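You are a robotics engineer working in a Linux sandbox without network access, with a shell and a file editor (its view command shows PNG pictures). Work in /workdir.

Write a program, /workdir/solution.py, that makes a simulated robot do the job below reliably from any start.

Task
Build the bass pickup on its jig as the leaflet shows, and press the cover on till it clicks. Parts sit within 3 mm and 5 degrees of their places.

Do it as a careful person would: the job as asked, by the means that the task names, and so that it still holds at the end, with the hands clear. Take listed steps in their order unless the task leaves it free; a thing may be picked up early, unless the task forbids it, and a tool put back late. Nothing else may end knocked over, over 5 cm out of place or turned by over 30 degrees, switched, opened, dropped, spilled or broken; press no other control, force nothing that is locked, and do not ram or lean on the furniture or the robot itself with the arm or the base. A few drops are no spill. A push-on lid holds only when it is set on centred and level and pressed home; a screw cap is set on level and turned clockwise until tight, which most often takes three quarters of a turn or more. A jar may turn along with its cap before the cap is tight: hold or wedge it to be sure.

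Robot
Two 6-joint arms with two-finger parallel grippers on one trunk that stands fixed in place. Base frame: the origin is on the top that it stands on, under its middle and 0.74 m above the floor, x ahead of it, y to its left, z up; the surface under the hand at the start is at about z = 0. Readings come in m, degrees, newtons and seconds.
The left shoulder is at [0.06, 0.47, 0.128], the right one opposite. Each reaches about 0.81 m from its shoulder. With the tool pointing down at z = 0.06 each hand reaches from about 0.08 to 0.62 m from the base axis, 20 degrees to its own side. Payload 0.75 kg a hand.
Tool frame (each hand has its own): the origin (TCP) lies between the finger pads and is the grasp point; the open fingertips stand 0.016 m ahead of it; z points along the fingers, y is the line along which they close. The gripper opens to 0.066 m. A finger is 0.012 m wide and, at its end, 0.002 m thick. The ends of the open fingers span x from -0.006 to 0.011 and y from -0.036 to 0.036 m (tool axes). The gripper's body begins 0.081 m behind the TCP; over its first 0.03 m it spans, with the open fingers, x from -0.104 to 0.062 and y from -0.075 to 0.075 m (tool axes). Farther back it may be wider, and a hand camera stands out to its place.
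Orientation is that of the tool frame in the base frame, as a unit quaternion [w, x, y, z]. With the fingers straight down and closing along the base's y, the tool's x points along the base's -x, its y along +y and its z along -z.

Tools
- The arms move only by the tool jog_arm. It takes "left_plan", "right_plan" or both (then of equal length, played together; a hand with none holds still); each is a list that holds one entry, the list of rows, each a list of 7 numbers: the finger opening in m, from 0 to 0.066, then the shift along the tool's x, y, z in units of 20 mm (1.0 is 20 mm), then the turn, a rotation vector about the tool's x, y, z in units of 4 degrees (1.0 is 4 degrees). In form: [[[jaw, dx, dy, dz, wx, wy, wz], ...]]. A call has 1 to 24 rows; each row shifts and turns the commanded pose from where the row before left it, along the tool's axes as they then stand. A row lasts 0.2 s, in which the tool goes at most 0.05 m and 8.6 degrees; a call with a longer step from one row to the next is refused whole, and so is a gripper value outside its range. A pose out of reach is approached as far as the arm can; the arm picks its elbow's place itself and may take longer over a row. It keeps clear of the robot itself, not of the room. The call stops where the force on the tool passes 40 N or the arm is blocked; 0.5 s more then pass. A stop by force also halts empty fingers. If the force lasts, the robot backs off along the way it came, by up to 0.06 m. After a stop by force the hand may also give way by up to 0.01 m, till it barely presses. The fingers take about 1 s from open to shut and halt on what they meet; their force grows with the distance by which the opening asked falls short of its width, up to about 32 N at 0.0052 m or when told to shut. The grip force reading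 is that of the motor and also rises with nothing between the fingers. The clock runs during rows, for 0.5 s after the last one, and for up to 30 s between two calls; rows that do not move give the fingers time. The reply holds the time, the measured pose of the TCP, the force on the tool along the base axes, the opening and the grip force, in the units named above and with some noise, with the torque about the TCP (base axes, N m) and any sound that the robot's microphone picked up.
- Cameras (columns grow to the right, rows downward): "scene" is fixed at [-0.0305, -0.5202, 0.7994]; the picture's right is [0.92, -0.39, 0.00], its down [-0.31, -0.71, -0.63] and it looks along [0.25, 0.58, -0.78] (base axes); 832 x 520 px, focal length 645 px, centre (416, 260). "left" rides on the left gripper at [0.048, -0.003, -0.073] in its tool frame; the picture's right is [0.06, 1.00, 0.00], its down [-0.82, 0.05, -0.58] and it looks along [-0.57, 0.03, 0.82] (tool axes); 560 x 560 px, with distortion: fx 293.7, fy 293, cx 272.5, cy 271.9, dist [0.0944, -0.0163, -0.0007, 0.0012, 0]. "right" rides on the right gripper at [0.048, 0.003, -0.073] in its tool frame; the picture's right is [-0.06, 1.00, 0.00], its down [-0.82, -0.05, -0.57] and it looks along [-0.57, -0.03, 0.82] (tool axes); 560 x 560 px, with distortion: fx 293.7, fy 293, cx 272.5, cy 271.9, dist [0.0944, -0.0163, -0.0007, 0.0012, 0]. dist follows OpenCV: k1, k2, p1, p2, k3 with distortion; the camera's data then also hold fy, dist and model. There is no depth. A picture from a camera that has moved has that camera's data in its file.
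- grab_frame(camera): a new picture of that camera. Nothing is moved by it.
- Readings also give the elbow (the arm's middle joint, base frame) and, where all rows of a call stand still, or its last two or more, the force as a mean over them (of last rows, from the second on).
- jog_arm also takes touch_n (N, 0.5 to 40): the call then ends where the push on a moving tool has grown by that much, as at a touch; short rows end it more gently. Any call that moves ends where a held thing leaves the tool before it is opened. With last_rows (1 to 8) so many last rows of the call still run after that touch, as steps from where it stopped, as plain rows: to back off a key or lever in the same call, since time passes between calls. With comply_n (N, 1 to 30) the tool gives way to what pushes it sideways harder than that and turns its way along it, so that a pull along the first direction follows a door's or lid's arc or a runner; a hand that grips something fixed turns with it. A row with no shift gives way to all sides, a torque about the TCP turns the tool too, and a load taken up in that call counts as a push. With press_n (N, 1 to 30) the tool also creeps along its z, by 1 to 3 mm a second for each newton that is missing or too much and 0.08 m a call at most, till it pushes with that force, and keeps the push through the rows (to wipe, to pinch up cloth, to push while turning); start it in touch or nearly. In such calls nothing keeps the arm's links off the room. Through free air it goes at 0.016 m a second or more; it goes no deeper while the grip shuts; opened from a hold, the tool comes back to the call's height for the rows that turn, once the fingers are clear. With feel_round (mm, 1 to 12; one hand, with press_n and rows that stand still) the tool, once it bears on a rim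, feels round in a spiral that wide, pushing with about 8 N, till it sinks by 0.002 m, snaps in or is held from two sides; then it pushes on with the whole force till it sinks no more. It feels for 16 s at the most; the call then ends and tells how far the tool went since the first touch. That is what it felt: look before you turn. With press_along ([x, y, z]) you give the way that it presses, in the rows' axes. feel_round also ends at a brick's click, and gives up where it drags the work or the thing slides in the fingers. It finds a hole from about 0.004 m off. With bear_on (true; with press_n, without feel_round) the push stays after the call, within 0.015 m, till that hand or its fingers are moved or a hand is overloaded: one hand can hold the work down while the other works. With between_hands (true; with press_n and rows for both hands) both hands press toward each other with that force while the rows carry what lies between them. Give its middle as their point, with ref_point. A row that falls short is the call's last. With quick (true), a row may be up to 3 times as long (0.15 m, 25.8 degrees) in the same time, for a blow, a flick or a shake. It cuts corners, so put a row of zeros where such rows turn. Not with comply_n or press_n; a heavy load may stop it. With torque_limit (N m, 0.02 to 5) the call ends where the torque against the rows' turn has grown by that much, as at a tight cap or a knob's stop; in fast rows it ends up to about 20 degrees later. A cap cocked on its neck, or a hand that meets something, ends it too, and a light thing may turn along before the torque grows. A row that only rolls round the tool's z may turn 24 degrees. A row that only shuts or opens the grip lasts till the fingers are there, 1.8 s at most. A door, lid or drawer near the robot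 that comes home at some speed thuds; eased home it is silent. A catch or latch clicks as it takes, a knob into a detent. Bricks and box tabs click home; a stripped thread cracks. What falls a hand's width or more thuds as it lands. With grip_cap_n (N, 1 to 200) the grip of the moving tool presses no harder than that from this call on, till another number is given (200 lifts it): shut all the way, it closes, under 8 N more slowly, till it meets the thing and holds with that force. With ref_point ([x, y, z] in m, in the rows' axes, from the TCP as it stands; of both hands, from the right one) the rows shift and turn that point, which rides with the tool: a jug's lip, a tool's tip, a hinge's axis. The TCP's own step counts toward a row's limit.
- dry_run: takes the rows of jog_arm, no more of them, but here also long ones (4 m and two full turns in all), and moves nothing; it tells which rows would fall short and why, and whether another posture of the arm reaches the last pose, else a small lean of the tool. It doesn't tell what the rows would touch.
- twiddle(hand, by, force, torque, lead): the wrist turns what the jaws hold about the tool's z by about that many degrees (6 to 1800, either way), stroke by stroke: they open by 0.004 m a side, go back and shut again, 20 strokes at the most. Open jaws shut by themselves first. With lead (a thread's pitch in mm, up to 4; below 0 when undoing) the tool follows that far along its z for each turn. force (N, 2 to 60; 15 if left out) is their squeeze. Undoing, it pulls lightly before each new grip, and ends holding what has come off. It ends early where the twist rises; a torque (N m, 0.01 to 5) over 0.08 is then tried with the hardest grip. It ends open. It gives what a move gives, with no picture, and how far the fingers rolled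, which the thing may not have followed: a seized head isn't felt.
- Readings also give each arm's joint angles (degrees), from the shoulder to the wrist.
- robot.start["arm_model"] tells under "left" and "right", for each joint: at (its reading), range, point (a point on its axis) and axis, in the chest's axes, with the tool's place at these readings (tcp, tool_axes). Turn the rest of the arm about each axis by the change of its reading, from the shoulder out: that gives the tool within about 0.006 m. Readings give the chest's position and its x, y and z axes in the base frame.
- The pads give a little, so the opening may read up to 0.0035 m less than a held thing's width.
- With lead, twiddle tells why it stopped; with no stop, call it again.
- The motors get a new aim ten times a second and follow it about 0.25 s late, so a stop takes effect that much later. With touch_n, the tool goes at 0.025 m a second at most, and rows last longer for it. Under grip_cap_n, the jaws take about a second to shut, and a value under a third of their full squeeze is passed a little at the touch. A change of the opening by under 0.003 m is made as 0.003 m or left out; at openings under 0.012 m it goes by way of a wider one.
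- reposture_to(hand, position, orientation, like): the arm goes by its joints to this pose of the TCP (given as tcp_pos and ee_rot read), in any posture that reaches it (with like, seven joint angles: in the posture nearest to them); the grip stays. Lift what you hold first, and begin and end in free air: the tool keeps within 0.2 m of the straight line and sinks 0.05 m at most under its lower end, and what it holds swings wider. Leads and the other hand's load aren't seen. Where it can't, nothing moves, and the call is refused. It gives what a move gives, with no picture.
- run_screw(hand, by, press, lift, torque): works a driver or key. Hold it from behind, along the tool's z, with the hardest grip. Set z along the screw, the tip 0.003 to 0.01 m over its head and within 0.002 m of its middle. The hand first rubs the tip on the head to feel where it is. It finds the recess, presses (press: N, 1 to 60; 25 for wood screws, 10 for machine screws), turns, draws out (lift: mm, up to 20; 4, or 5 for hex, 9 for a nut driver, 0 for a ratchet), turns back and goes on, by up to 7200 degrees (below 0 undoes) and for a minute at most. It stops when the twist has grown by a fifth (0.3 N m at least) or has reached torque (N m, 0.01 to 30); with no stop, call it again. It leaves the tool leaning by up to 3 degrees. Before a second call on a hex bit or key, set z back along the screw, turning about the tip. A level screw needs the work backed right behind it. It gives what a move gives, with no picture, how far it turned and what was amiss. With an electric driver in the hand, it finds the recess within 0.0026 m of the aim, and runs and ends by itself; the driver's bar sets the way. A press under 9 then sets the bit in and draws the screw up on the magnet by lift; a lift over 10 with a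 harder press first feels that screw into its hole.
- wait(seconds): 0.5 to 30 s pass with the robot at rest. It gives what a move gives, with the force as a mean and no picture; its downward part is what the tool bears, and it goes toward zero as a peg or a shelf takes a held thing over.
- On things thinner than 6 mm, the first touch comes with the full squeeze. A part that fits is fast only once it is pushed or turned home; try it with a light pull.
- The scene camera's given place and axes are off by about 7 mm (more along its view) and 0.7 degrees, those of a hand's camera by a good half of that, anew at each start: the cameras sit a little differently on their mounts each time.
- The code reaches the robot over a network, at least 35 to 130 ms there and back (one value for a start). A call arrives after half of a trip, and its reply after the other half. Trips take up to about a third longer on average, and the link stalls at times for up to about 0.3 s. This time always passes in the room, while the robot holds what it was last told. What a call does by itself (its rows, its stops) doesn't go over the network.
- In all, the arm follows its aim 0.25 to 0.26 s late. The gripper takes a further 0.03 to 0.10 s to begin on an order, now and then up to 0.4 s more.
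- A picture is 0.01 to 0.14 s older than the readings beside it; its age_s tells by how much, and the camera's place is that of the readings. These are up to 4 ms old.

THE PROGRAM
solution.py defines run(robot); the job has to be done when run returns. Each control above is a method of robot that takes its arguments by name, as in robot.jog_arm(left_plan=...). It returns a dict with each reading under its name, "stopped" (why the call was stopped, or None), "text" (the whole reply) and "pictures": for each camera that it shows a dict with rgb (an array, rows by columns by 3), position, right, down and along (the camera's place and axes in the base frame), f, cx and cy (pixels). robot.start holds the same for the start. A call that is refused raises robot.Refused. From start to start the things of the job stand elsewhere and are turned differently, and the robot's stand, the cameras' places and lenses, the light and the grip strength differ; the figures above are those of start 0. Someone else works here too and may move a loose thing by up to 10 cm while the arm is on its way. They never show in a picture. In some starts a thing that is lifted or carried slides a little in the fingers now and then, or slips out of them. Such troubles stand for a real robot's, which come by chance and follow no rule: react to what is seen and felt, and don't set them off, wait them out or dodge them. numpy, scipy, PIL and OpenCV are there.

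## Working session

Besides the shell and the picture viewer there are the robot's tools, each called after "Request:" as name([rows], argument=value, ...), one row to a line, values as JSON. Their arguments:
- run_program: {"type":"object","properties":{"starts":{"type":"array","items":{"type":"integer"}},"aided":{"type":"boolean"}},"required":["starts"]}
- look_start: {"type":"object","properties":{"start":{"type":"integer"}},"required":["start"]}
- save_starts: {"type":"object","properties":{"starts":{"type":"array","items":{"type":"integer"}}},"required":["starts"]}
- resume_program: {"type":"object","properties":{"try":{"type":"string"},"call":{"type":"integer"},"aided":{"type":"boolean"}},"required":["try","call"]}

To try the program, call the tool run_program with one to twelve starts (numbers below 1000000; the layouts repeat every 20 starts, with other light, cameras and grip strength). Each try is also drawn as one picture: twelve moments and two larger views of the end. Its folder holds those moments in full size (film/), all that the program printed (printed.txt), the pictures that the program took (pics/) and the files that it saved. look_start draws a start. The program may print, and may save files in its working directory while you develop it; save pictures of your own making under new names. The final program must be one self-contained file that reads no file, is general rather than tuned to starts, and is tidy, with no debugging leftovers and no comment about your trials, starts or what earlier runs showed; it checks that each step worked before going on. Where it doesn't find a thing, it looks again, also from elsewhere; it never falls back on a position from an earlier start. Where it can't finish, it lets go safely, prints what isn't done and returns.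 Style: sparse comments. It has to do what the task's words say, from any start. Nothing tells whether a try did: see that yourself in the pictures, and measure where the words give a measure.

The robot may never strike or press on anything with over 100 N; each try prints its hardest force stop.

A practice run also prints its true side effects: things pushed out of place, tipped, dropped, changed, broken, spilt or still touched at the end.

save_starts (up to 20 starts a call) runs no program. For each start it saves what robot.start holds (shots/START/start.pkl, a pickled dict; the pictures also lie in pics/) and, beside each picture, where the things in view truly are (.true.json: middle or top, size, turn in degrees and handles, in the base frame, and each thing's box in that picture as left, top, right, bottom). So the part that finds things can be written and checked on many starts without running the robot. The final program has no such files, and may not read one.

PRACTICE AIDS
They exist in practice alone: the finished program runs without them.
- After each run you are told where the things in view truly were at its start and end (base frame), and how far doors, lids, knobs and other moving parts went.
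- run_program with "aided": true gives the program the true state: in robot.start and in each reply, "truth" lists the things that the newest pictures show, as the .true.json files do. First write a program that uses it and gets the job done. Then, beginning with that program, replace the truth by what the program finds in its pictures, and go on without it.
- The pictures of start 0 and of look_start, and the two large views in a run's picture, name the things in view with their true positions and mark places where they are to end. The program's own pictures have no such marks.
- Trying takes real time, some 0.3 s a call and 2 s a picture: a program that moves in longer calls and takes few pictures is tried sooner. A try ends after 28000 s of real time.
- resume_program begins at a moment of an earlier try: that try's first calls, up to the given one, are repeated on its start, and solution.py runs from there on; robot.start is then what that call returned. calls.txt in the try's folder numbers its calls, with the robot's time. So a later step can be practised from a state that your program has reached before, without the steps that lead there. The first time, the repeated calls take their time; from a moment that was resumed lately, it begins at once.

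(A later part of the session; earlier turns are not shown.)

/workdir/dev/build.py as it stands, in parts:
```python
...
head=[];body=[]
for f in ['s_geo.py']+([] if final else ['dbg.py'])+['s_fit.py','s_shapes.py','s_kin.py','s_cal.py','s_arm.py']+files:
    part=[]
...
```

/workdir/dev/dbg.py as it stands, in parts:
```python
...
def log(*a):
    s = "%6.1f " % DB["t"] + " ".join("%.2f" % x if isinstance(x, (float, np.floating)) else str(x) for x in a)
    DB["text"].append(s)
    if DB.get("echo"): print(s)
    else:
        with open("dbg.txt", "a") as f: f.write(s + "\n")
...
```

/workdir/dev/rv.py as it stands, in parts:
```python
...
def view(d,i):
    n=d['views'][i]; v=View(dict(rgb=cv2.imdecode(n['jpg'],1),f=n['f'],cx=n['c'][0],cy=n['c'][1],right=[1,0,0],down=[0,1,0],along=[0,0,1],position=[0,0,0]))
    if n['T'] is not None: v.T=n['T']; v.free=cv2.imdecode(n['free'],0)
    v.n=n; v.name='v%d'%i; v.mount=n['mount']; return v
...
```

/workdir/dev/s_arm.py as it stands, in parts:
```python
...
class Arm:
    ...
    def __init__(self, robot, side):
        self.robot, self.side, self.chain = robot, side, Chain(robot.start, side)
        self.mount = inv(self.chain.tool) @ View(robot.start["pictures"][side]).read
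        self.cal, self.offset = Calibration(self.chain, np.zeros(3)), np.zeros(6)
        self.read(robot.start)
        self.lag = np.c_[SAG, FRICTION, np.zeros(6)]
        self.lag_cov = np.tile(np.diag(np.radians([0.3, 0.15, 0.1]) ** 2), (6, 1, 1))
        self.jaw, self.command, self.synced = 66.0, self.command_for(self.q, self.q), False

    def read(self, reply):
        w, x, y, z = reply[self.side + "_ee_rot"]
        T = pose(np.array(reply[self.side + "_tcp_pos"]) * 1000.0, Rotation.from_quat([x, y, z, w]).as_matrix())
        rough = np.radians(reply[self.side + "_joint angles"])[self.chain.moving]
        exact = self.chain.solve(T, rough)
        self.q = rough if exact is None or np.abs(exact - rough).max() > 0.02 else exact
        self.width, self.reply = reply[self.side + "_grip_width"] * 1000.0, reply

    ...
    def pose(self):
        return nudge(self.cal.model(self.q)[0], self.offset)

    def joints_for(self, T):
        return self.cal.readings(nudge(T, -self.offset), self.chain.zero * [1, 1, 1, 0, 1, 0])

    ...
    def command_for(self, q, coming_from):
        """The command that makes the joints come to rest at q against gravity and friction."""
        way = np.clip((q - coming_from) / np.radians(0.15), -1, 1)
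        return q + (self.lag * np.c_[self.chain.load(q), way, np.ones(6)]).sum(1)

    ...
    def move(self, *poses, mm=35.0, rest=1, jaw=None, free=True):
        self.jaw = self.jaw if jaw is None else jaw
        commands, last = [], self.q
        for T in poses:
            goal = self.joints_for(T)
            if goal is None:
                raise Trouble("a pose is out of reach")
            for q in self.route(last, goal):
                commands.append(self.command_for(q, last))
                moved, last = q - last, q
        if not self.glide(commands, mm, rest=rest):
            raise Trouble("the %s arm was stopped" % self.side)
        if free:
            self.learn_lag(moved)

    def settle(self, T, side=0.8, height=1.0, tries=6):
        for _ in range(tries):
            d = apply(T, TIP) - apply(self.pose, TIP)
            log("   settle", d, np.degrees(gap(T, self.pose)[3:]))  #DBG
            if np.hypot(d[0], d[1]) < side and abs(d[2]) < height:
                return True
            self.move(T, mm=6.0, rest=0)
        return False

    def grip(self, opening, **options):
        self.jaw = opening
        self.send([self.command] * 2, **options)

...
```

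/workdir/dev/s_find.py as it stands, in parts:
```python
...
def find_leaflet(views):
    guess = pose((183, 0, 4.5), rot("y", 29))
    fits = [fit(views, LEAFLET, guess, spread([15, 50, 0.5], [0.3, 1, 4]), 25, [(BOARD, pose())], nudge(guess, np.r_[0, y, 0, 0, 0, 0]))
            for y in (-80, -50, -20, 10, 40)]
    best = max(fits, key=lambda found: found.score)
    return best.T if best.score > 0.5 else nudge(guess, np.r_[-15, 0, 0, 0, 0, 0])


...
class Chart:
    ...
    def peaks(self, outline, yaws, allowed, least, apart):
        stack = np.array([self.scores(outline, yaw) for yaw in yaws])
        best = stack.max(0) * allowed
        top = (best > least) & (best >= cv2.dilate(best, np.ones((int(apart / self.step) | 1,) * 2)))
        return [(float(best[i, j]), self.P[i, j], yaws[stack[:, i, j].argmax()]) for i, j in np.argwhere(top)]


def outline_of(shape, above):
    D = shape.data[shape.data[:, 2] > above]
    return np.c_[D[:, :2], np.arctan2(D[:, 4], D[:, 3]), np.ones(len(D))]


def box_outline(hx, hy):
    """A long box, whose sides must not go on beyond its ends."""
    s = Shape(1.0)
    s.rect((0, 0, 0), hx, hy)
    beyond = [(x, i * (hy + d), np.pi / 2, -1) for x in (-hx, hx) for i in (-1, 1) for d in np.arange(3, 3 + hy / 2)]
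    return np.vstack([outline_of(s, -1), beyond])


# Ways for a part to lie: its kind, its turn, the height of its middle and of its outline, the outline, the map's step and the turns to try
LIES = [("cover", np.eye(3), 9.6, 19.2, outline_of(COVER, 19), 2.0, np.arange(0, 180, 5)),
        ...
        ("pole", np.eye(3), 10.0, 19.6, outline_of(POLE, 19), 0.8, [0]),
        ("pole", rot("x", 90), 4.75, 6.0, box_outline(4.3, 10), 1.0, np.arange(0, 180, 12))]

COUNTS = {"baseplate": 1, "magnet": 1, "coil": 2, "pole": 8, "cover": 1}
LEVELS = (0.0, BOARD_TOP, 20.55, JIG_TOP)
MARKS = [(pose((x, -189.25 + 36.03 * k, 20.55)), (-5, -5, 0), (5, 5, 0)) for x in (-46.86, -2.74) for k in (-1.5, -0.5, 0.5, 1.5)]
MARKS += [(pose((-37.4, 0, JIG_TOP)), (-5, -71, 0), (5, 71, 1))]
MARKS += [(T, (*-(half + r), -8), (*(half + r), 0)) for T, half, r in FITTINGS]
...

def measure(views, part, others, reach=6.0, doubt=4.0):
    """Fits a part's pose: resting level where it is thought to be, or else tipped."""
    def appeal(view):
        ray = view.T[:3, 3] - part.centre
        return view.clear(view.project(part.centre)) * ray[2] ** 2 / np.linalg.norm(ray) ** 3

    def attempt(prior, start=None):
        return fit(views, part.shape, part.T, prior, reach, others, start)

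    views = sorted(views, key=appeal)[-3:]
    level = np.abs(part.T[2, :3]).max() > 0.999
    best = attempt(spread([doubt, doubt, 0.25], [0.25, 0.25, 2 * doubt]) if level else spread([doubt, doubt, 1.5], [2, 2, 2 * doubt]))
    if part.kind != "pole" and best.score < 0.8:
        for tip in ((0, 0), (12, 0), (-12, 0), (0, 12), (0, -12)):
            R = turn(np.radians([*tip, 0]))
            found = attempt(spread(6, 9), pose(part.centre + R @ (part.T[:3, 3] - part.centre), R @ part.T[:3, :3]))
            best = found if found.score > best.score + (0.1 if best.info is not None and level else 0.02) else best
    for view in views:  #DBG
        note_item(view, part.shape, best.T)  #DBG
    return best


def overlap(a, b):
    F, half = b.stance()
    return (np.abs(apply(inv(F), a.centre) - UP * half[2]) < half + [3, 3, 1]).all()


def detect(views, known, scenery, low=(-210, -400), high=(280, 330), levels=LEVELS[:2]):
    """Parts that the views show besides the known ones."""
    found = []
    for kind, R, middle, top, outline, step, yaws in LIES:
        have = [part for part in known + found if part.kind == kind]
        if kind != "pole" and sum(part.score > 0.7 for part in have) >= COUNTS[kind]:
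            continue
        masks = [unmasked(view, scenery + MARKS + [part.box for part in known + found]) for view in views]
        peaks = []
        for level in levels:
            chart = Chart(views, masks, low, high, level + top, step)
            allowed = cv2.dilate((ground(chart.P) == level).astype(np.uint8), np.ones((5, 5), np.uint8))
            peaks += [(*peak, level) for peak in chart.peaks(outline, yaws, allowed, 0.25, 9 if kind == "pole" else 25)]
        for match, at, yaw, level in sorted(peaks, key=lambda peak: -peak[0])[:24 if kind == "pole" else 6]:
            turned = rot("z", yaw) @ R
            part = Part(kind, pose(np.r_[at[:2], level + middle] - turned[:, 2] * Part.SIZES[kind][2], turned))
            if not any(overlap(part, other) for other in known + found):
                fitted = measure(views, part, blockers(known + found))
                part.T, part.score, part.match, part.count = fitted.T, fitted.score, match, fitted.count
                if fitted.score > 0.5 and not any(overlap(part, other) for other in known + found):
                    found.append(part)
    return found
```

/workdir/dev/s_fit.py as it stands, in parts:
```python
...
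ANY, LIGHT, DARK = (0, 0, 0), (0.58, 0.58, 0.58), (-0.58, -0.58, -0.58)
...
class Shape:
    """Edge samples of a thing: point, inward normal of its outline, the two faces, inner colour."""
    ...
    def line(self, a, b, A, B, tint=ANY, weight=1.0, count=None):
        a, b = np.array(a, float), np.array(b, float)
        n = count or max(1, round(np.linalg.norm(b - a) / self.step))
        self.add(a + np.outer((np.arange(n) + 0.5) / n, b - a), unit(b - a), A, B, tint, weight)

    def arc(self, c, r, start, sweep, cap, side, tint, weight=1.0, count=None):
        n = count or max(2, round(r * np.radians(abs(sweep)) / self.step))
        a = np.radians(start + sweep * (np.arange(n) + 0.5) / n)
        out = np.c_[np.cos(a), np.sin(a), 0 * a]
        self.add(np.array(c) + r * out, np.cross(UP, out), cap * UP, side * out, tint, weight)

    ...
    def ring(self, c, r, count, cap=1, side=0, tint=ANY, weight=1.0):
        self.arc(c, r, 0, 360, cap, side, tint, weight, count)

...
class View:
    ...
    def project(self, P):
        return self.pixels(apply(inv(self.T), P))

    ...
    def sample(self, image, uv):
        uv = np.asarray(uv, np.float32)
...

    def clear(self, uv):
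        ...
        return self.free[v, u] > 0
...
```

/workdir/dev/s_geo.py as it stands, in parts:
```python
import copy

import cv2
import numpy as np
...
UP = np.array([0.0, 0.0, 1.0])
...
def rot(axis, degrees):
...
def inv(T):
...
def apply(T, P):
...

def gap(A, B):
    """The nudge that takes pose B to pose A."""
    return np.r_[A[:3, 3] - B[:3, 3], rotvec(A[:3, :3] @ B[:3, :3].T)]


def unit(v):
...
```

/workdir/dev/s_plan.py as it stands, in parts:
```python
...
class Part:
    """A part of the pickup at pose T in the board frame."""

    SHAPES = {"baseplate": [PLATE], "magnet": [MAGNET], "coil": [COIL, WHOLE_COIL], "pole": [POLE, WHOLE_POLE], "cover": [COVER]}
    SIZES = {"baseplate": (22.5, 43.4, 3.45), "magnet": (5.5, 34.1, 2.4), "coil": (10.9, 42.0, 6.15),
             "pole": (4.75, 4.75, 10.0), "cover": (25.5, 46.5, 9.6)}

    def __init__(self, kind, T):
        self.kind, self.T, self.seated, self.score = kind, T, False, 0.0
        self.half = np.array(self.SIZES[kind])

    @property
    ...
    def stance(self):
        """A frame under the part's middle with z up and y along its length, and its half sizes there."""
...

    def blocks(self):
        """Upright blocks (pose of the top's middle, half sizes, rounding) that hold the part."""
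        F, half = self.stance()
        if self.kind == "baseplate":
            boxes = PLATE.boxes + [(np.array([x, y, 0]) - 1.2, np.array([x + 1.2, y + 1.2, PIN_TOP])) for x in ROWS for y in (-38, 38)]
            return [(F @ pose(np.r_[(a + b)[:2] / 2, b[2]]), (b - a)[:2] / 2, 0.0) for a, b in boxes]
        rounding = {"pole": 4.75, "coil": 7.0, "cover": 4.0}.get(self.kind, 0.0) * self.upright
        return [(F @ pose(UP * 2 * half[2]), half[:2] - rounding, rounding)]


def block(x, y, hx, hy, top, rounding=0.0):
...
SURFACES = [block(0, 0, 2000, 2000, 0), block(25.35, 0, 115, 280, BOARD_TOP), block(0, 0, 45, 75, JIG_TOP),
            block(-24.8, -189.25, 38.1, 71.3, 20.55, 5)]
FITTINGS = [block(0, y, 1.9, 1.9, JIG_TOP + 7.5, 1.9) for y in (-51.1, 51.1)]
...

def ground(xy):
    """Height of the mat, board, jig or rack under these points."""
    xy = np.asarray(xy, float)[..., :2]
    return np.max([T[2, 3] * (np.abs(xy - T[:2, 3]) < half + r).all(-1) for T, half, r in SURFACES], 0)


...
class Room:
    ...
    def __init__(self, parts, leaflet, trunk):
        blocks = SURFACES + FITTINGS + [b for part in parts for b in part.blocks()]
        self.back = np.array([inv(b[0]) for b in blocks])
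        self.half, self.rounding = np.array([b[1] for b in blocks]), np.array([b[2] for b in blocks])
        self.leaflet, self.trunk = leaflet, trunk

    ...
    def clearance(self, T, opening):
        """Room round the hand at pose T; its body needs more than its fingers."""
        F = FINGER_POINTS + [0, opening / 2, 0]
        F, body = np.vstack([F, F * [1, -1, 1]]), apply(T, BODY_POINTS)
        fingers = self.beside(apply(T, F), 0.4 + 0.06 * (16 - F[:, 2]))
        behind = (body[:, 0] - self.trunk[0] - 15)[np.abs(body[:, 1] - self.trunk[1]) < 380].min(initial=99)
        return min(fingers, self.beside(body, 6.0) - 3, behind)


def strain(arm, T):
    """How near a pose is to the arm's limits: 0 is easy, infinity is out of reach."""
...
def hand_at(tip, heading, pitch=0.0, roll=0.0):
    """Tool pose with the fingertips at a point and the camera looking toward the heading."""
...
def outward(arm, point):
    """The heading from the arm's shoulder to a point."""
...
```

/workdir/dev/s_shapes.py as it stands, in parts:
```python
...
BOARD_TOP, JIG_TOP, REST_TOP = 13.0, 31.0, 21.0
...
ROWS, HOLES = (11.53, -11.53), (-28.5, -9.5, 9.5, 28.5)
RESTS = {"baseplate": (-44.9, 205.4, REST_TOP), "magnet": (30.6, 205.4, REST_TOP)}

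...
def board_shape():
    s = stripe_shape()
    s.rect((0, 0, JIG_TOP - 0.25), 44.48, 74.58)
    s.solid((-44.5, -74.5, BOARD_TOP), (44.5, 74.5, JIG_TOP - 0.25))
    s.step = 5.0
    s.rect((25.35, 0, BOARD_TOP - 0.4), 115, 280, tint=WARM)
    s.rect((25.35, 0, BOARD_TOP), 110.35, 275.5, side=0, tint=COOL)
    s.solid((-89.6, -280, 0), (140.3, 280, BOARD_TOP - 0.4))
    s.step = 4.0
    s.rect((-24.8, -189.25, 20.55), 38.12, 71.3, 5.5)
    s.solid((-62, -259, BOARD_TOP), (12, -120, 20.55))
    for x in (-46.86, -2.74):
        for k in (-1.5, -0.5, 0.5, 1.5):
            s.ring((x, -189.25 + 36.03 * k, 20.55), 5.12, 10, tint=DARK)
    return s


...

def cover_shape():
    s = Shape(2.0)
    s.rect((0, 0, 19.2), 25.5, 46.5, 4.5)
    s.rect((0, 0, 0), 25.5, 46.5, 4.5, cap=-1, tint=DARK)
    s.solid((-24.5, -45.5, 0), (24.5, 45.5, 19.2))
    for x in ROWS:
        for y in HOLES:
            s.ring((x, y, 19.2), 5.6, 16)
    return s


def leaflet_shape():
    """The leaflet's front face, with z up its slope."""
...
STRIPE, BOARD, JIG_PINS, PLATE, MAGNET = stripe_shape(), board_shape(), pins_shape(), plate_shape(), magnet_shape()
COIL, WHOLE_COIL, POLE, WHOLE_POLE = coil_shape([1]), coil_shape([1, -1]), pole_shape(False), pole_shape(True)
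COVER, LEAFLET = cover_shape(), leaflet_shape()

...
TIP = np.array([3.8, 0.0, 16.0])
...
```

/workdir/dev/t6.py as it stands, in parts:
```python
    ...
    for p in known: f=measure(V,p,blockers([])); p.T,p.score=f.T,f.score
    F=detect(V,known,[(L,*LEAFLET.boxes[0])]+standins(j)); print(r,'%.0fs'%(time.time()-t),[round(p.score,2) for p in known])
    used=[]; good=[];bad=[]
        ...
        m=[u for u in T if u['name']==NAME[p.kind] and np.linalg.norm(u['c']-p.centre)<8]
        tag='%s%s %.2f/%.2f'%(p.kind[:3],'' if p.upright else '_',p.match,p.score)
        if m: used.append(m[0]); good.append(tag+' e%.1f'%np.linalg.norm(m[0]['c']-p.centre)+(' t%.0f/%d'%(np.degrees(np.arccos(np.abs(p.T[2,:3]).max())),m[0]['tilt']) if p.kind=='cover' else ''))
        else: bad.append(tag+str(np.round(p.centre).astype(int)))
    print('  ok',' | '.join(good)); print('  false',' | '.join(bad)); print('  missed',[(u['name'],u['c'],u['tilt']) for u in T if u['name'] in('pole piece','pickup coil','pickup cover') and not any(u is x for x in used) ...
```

View /workdir/dev/a.png

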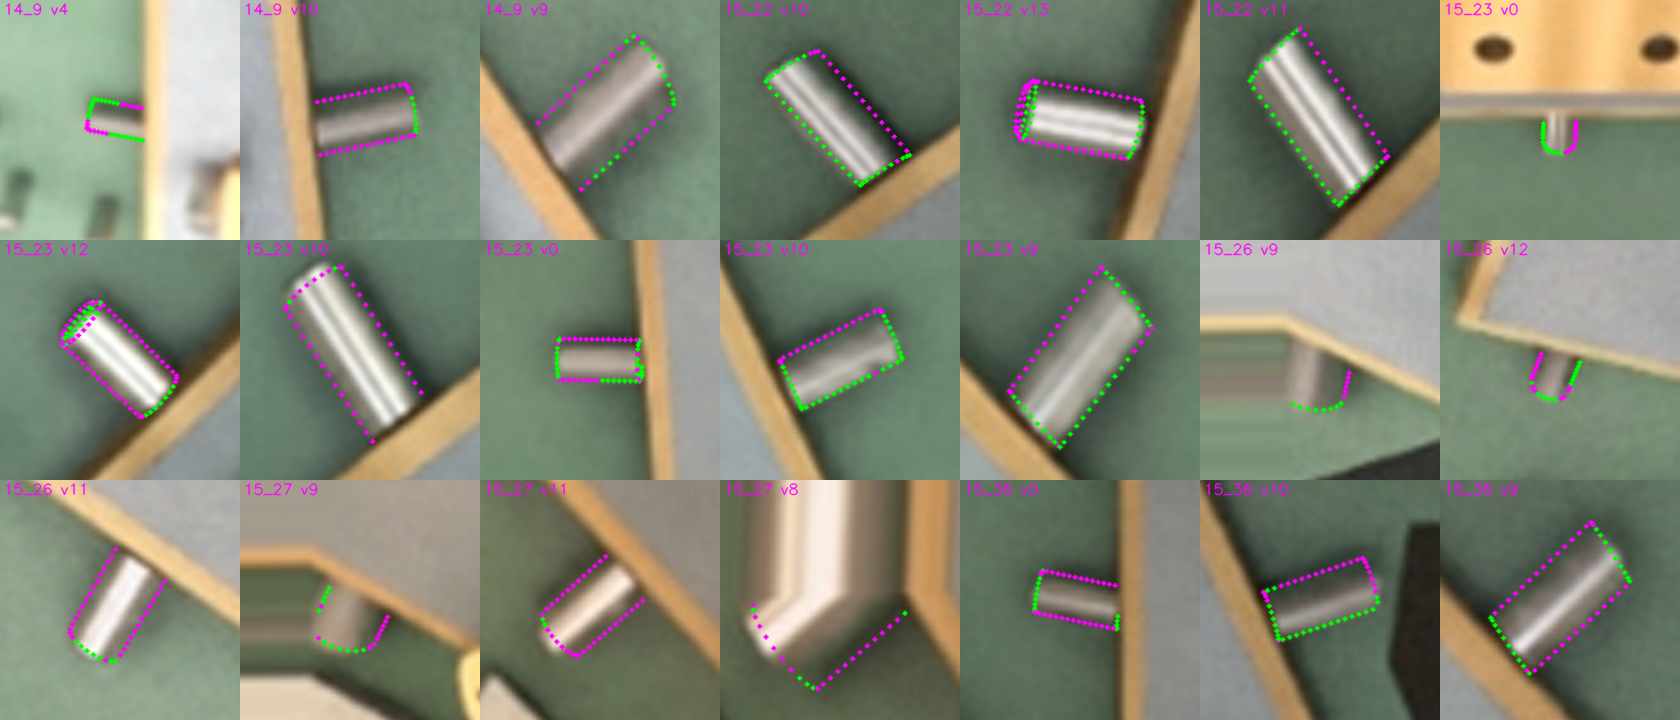

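```bash
cd /workdir/dev; python - <<'EOF'
s=open('s_shapes.py').read()
a=s.index('def cover_shape')
s=s[:a]+'''class LyingPole(Shape):
    """A pole with its y up. What shows of it is the band that mirrors the room above."""

    def seen_from(self, eye):
        band, middle = Shape(1.2), 90 - np.degrees(np.arctan2(eye[0], eye[1])) / 2
        for side, ends in ((-1, (18.5, 1.5)), (1, (1.5, 18.5))):
            out = rot("z", middle - 43 * side)[:, 0]
            band.line(*(4.75 * out + UP * z for z in ends[::-1]), out, out, LIGHT)
            band.arc(UP * (10 + 9.6 * side), 4.4, middle - 40, 80, side, 1, ANY, count=8)
        return band.data


'''+s[a:]
s=s.replace("COVER, LEAFLET = cover_shape(), leaflet_shape()","COVER, LEAFLET, LYING_POLE = cover_shape(), leaflet_shape(), LyingPole()\nLYING_POLE.boxes = POLE.boxes")
open('s_shapes.py','w').write(s)
s=open('s_plan.py').read()
s=s.replace('"pole": [POLE, WHOLE_POLE]','"pole": [POLE, LYING_POLE]')
open('s_plan.py','w').write(s)
s=open('s_find.py').read()
s=s.replace("4.75, 6.0, box_outline(4.3, 10)","4.75, 7.5, box_outline(3.2, 10)")
s=s.replace('''def overlap(a, b):''','''def colour_fits(views, part):
    """Whether the part's top is as dark as a cover or magnet, or as red as a coil's winding."""
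    F, half = part.stance()
    P = apply(F, [(0, y, 2 * half[2]) for y in np.linspace(-0.7, 0.7, 9) * half[1]])
    colours = [view.sample(view.img, uv[None])[0][view.clear(uv)] / view.grey for view in views for uv in [view.project(P)]]
    colours = np.vstack(colours)
    r, g, b = np.median(colours, 0) if len(colours) else (1, 1, 1)
    part.colour = np.array([r, g, b])  #DBG
    if part.kind in ("cover", "magnet"):
        return max(r, g, b) < 0.9
    return part.kind != "coil" or part.upright or r > 1.45 * g


def overlap(a, b):''')
s=s.replace('''    def appeal(view):
        ray = view.T[:3, 3] - part.centre
        return view.clear(view.project(part.centre)) * ray[2] ** 2 / np.linalg.norm(ray) ** 3

''','')
s=s.replace("    views = sorted(views, key=appeal)[-3:]\n","    views = best_views(views, part.centre)\n")
s=s.replace('''def measure(views''','''def best_views(views, point):
    def appeal(view):
        ray = view.T[:3, 3] - point
        return view.clear(view.project(point)) * ray[2] ** 2 / np.linalg.norm(ray) ** 3

    return [view for view in sorted(views, key=appeal)[-3:] if appeal(view) > 0.25 * max(map(appeal, views))]


def measure(views''')
s=s.replace("if fitted.score > 0.5 and not any(","if fitted.score > 0.5 and colour_fits(best_views(views, part.centre), part) and not any(")
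s=s.replace("colours = [view.sample(view.img, uv[None])[0][view.clear(uv)] / view.grey for view in views for uv in [view.project(P)]]\n    colours = np.vstack(colours)\n    r, g, b = np.median(colours, 0) if len(colours) else (1, 1, 1)",
"colours = [view.sample(view.img, view.project(P)[None])[0] / np.median(view.img[view.free > 0]) for view in views]\n    r, g, b = np.median(np.vstack(colours), 0) if colours else (1, 1, 1)")
open('s_find.py','w').write(s)
s=open('t6.py').read()
s=s.replace("tag='%s%s %.2f/%.2f'%(p.kind[:3],'' if p.upright else '_',p.match,p.score)","tag='%s%s %.2f/%.2f'%(p.kind[:3],'' if p.upright else '_',p.match,p.score)+(str(p.colour) if p.kind=='cover' or p.kind=='coil' and not p.upright else '')")
s=s.replace("        if m: used.append(m[0]); good.append(","        if m: used.append(m[0])\n        if m and p.upright and p.kind!='cover' and p.score>.57: pass\n        elif m: good.append(")
s=s.replace("[round(p.score,2) for p in known]","[(colour_fits(best_views(V,p.centre),p),p.colour) for p in known[1:]]")
open('t6.py','w').write(s)
EOF
python t6.py
```

```text
14_9 11s [(np.True_, array([0.76, 0.75, 0.76], dtype=float32))]
  ok cov 0.56/0.88[0.46 0.44 0.45] e1.1 t11/12 | pol_ 0.79/0.60 e0.8
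  false pol_ 0.39/0.66[ -60 -251   18]
  missed []
15_22 11s [(np.True_, array([0.74, 0.72, 0.71], dtype=float32))]
  ok cov 0.73/0.84[0.45 0.42 0.4 ] e0.5 t0/0 | pol_ 0.93/0.77 e0.6
  false pol_ 0.45/0.52[-80 276  18] | pol_ 0.43/0.66[ -59 -250   18]
  missed []
15_23 11s [(np.True_, array([0.74, 0.71, 0.69], dtype=float32))]
  ok cov 0.80/0.88[0.46 0.47 0.47] e0.5 t0/0 | pol_ 0.93/0.86 e0.8 | pol_ 0.92/0.83 e1.0
  false pol_ 0.43/0.66[ -59 -250   17]
  missed []
15_24 14s [(np.True_, array([0.71, 0.69, 0.68], dtype=float32))]
  ok cov 0.79/0.90[0.47 0.46 0.46] e0.4 t0/0 | coi_ 0.76/0.71[1.27 0.64 0.37] e1.0
  false pol_ 0.43/0.63[ -59 -250   18]
  missed [('pole piece', array([  -3., -207.,   23.]), 0)]
15_26 10s [(np.True_, array([0.74, 0.7 , 0.67], dtype=float32))]
  ok cov 0.75/0.89[0.81 0.76 0.73] e0.9 t0/0 | pol_ 0.70/0.60 e1.5
  false pol_ 0.45/0.54[ -76 -146   18]
  missed []
15_27 12s [(np.True_, array([0.71, 0.64, 0.57], dtype=float32))]
  ok cov 0.56/0.80[0.46 0.4  0.34] e0.9 t11/11 | pol_ 0.76/0.76 e1.9
  false pol 0.36/0.69[111 229  23] | pol 0.34/0.72[125 241  23] | pol 0.31/0.80[148 270  10] | pol 0.30/0.74[139 253  23] | pol_ 0.48/0.65[ -59 -250   18]
  missed [('pickup coil', array([136., 256.,  19.]), 0)]
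15_33 11s [(np.True_, array([0.8 , 0.78, 0.72], dtype=float32))]
  ok cov 0.65/0.84[0.51 0.49 0.45] e0.8 t11/11
  false pol 0.30/0.69[-119  135   10] | pol_ 0.44/0.51[-78 277  18] | pol_ 0.42/0.72[ -60 -251   18]
  missed []
15_36 10s [(np.True_, array([0.72, 0.68, 0.66], dtype=float32))]
  ok cov 0.56/0.84[0.4  0.39 0.37] e0.9 t10/10 | pol_ 0.91/0.54 e1.0
  false pol_ 0.46/0.54[-80 276  18]
  missed []
```

```bash
cd /workdir/dev
python - <<'EOF'
s=open('s_geo.py').read()
s=s.replace('''def gap(A, B):''','''def raised(T, height):
    return pose(T[:3, 3] + UP * height, T[:3, :3])


def gap(A, B):''')
s+='''

def turned(info, R):
    """An information matrix given along the axes R, along the outer ones."""
    B = np.kron(np.eye(2), R)
    return B @ info @ B.T


def angle(a, b):
    return np.degrees(np.arccos(np.clip(np.dot(a, b), -1, 1)))
'''
open('s_geo.py','w').write(s)

s=open('s_plan.py').read()
s=s.replace('''    def blocks(self):''','''    def lay(self, T):
        """Takes a new pose; parts with two like faces are counted the right way up."""
        self.T = T
        if self.kind == "pole" and not self.upright:
            y = unit(T[:3, 2] * [-1, -1, 0])
            self.T = pose(self.centre, np.c_[np.cross(y, UP), y, UP]) @ pose((0, 10, 0), rot("x", 90))
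        elif T[2, 2] < -0.7 and self.kind in ("pole", "coil", "magnet"):
            self.T = T @ pose(UP * 2 * self.half[2], rot("y", 180))

    def blocks(self):''')
a=s.index("        blocks = SURFACES + FITTINGS"); b=s.index("        self.back =")
s=s[:a]+'''        blocks = SURFACES + FITTINGS + [b for part in parts for b in part.blocks()]
        self.top = max(T[2, 3] + np.abs(T[2, :2]) @ (half + r) for T, half, r in blocks)
        blocks += [block(trunk[0] + x, trunk[1] + y, r, r, top, r) for x, y, r, top in ROBOT]
'''+s[b:]
s=s.replace('''

def ground(xy):''','''ROBOT = [(0, 0, 55, 130)] + [(50, y, r, top) for y in (-470, 470) for r, top in ((105, 30), (60, 190))]


def ground(xy):''')
s=s.replace("self.trunk[0] - 15)","self.trunk[0] - 20)")
s+='''

# ---- choosing a grasp

# How far below a part's top the fingertips go, the best first
DEPTHS = {"baseplate": (5.2, 3.8, 2.8), "magnet": (3.6, 2.8), "coil": (6.5, 3.7), "pole": (9.0, 7.5, 6.7), "cover": (9.0, 6.0)}
# How high over its seat a part first meets what guides it, and how high it may be let go
ENTRY = {"baseplate": (7.5, 4.2), "magnet": (4.8, 1.6), "coil": (6.3, 4.3), "pole": (17.1, 10.0), "cover": (17.5, 9.0)}
HOVER = 42.0


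def grasps(part):
    """Ways to hold a part, the plainest first: cost, tool pose, and what tells the grasp apart in the hand."""
    F, (hx, _, hz) = part.stance()
    headings, rolls, shifts, pitches = (90, 270), (0, -4, 4, -8, 8, -12, 12, -17, 17), (0, -11, 11), (0, -7, 7, -14, 14, -21, 21, -28, 28)
    if part.kind == "pole":
        rolls, shifts, pitches = (0,) if part.upright else (0, -7, 7, -14, 14), (0,), (0, -9, 9, -18, 18, -27, 27, -33, -38, 36, 44)
        headings = range(0, 360, 15) if part.upright else headings
    found = []
    for k, depth in enumerate(DEPTHS[part.kind][:1] if part.kind == "pole" and part.upright else DEPTHS[part.kind]):
        for heading, pitch, roll, shift in itertools.product(headings, pitches, rolls, shifts):
            height = 2 * hz - depth - hx * np.sin(np.radians(abs(roll))) + 2.5 * np.sin(np.radians(abs(pitch)))
            T = F @ hand_at((0, shift, height), heading, pitch, roll)
            cost = 0.4 * k + abs(roll) / 5 + abs(shift) / 12 + abs(pitch) / 25 + (angle(-T[:3, 2], UP) / 25) ** 2 + max(pitch, 0) / 20
            found.append((cost, T, (pitch, roll, shift, depth, 0 if part.kind == "pole" and part.upright else heading)))
    return sorted(found, key=lambda grasp: grasp[0])


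def likenesses(part, T):
    """The poses in which a part looks as it does at T."""
    middle = pose(UP * part.half[2])
    turns = [rot("z", a) for a in range(0, 360, 15 if part.kind == "pole" and abs(T[2, 2]) > 0.7 else 180)]
    if part.kind == "pole":
        turns = [R @ rot("x", a) for R in turns for a in (0, 180)]
    return [T @ middle @ pose(R=R) @ inv(middle) for R in turns]


def awkward(arm, T):
    """Cost of working at a tool pose and of hovering over it."""
    facing = rot("z", outward(arm, T[:3, 3]))[:, 0]
    cost = strain(arm, T)
    return cost if cost == np.inf else max(cost, strain(arm, raised(T, HOVER))) + (angle(unit(-T[:3, 0] * [1, 1, 0]), facing) / 110) ** 2


def landing(arm, room, part, hold, goals, limit=np.inf):
    """The best goal for a held part: cost, its pose, and the height at which the fingers stop."""
    best = (limit, None, None)
    opening = 2 * part.stance()[1][0] + 7
    for cost, goal, highest in goals:
        T = goal @ inv(hold)
        if cost >= best[0] or T[2, 2] > -0.55:
            continue
        cost += awkward(arm, T)
        for stop in np.arange(0, highest + 0.01, 0.5) if cost < best[0] else ():
            spare = room.clearance(raised(T, stop), opening)
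            if spare > 1.2:
                cost += max(0, 3 - spare) / 3 + 0.5 * stop / max(highest, 1)
                best = min(best, (cost, goal, stop), key=lambda option: option[0])
                break
    return best


class Plan:
    def __init__(self, cost, arm=None, hold=None, opening=None, goal=None):
        self.cost, self.arm, self.hold, self.opening, self.goal = cost, arm, hold, opening, goal


def plan_move(arms, room, part, goals, shunned=(), limit=14.0):
    """The best way to take a part to one of the goals, each a cost, a pose and a height to let go from."""
    best, landings, width = Plan(limit), {}, 2 * part.stance()[1][0]
    for base, T, key in grasps(part):
        if base >= best.cost:
            break
        gaps = None
        for arm in arms:
            cost = base + 0.3 * arm.parked + sum(side == arm.side and np.linalg.norm(gap(T, S) * [1, 1, 1, 60, 60, 60]) < 14 for side, S in shunned)
            cost += landings.get((arm.side, key), (0,))[0]
            if cost >= best.cost or cost + (here := awkward(arm, T)) >= best.cost:
                continue
            if gaps is None:
                gaps = [(min(room.clearance(T, width + 2 * g), g - 1), g) for g in (6.0, 3.5)]
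            spare, g = max(gaps)
            if spare < 0.8:
                break
            hold = inv(T) @ part.T
            if (arm.side, key) not in landings:
                landings[arm.side, key] = landing(arm, room, part, hold, goals)
                cost += landings[arm.side, key][0]
            cost += here + max(0, 4 - spare) / 1.5
            if cost < best.cost:
                best = Plan(cost, arm, hold, min(width + 2 * g, 66), landings[arm.side, key][1])
    return best if best.arm else None
'''
open('s_plan.py','w').write(s)
s=open('s_geo.py').read().replace("import copy\n","import copy\nimport itertools\n"); open('s_geo.py','w').write(s)
s=open('s_arm.py').read()
s=s.replace("self.jaw, self.command, self.synced = 66.0, self.command_for(self.q, self.q), False","self.jaw, self.command, self.synced, self.parked = 66.0, self.command_for(self.q, self.q), False, False")
s=s.replace('''        for T in poses:
            goal = self.joints_for(T)''','''        for T in poses:
            commands += commands[-1:]
            goal = self.joints_for(T)''')
a=s.index("    def settle"); b=s.index("    def grip")
s=s[:a]+'''    def settle(self, T, side=0.8, height=1.0, tries=6, points=(TIP,)):
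        """Aims again until these points of the tool are near enough to where T has them."""
        for _ in range(tries):
            d = apply(T, points) - apply(self.pose, points)
            log("   settle", d.ravel())  #DBG
            if np.hypot(d[:, 0], d[:, 1]).max() < side and np.abs(d[:, 2]).max() < height:
                return True
            self.move(T, mm=6.0, rest=0)
        return False

'''+s[b:]
open('s_arm.py','w').write(s)

s=open('s_find.py').read()
s=s.replace('''MARKS = [(pose((x, -189.25 + 36.03 * k, 20.55)), (-5, -5, 0), (5, 5, 0)) for x in (-46.86, -2.74) for k in (-1.5, -0.5, 0.5, 1.5)]
MARKS += [(pose((-37.4''','''MARKS = [(pose((-37.4''')
s=s.replace('''            allowed = cv2.dilate((ground(chart.P) == level).astype(np.uint8), np.ones((5, 5), np.uint8))
''','''            allowed = ground(chart.P) == level
            if level == BOARD_TOP and kind == "pole":
                allowed |= (np.abs(chart.P[..., None, :2] - RACK_HOLES) < 1.5).all(-1).any(-1)
            allowed = cv2.dilate(allowed.astype(np.uint8), np.ones((5, 5), np.uint8))
''')
s=s.replace("chart.peaks(outline, yaws, allowed, 0.25, 9","chart.peaks(outline, yaws, allowed, least, 9")
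s=s.replace("for kind, R, middle, top, outline, step, yaws in LIES:","for kind, R, middle, top, outline, step, yaws, least in LIES:")
a=s.index("# Ways for a part to lie"); b=s.index("COUNTS =")
s=s[:a]+'''# Ways to lie: kind, turn, height of the middle and of the outline, the outline, the chart's step, the yaws, the least match
LIES = [("cover", np.eye(3), 9.6, 19.2, outline_of(COVER, 19), 2.0, np.arange(0, 180, 5), 0.25),
        ("baseplate", np.eye(3), 3.45, 6.6, outline_of(PLATE, 1), 2.0, np.arange(0, 180, 4), 0.25),
        ("coil", np.eye(3), 6.15, 12.3, outline_of(COIL, 12), 1.5, np.arange(0, 180, 4), 0.25),
        ("coil", rot("y", 90), 10.9, 21.8, box_outline(6.1, 39), 1.5, np.arange(0, 180, 4), 0.3),
        ("magnet", np.eye(3), 2.4, 4.75, box_outline(5.5, 34), 1.5, np.arange(0, 180, 4), 0.35),
        ("pole", np.eye(3), 10.0, 19.6, outline_of(POLE, 19), 0.8, [0], 0.36),
        ("pole", rot("x", 90), 4.75, 7.5, box_outline(3.2, 10), 1.0, np.arange(0, 180, 12), 0.54)]
'''+s[b:]
s=s.replace('''    if part.kind in ("cover", "magnet"):
        return max(r, g, b) < 0.9
    return part.kind != "coil" or part.upright or r > 1.45 * g''','''    if part.kind == "pole":
        return b > 0.62
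    return max(r, g, b) < 0.95 if part.kind == "magnet" else part.kind != "coil" or part.upright or r > 1.45 * g''')
s=s.replace('''"""Whether the part's top is as dark as a cover or magnet, or as red as a coil's winding."""''','''"""Whether the part's top is lighter than a hole, as dark as the magnet, or as red as a coil's winding."""''')
s=s.replace("best = found if found.score > best.score + (0.1 if best.info is not None and level else 0.02) else best","best = found if found.score > best.score + (0.1 if level else 0.02) else best")
s=s.replace("            turned = rot(\"z\", yaw) @ R\n            part = Part(kind, pose(np.r_[at[:2], level + middle] - turned[:, 2] * Part.SIZES[kind][2], turned))","            part = Part(kind, pose(np.r_[at[:2], level + middle], rot(\"z\", yaw) @ R) @ pose(-UP * Part.SIZES[kind][2]))")
s=s.replace("part.T, part.score, part.match, part.count = fitted.T, fitted.score, match, fitted.count","part.T, part.score, part.match = fitted.T, fitted.score, match")
s=s.replace('''    guess = pose((183, 0, 4.5), rot("y", 29))
    fits''','''    guess = LEAFLET_PLACE
    fits''')
open('s_find.py','w').write(s)
s=open('s_shapes.py').read()
s=s.replace('''RESTS = {''','''RACK_HOLES = np.array([(x, -189.25 + 36.03 * k) for x in (-46.86, -2.74) for k in (-1.5, -0.5, 0.5, 1.5)])
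LEAFLET_PLACE = pose((183, 0, 4.5), rot("y", 29))
RESTS = {''')
s=s.replace('''    for x in (-46.86, -2.74):
        for k in (-1.5, -0.5, 0.5, 1.5):
            s.ring((x, -189.25 + 36.03 * k, 20.55), 5.12, 10, tint=DARK)''','''    for x, y in RACK_HOLES:
        s.ring((x, y, 20.55), 5.12, 10, tint=DARK)''')
open('s_shapes.py','w').write(s)
s=open('t6.py').read()
s=s.replace("if p.kind=='cover' or p.kind=='coil' and not p.upright else '')","if p.kind=='pole' else '')").replace("p.kind!='cover' and p.score>.57","p.score>.57 and (p.kind!='pole' or p.colour[2]>.95)").replace("[(colour_fits(best_views(V,p.centre),p),p.colour) for p in known[1:]]","")
open('t6.py','w').write(s)
EOF
python t6.py
```

```text
14_9 22s
  ok pol_ 0.79/0.60[0.98 0.93 0.89] e0.8
  false 
  missed []
15_22 24s
  ok pol_ 0.93/0.77[1.61 1.56 1.51] e0.6
  false 
  missed []
15_23 26s
  ok pol_ 0.93/0.86[1.26 1.24 1.18] e0.8 | pol_ 0.92/0.83[1.53 1.53 1.48] e1.0
  false 
  missed []
15_24 28s
  ok coi_ 0.76/0.71 e1.0 | pol 0.74/0.72[0.97 0.92 0.88] e0.6 | pol 0.70/0.73[0.97 0.95 0.88] e0.4
  false 
  missed []
15_26 31s
  ok pol 0.72/0.75[1.06 0.99 0.95] e0.6 | pol_ 0.70/0.60[1.14 1.05 0.97] e1.5
  false 
  missed []
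15_27 25s
  ok pol 0.46/0.67[1.21 1.07 0.94] e0.1 | pol_ 0.76/0.76[1.31 1.16 1.01] e1.9
  false 
  missed [('pickup coil', array([136., 256.,  19.]), 0)]
15_33 31s
  ok pol 0.53/0.65[1.04 0.99 0.9 ] e0.8
  false 
  missed []
15_36 28s
  ok pol_ 0.91/0.54[1.26 1.18 1.08] e1.0
  false 
  missed []
```

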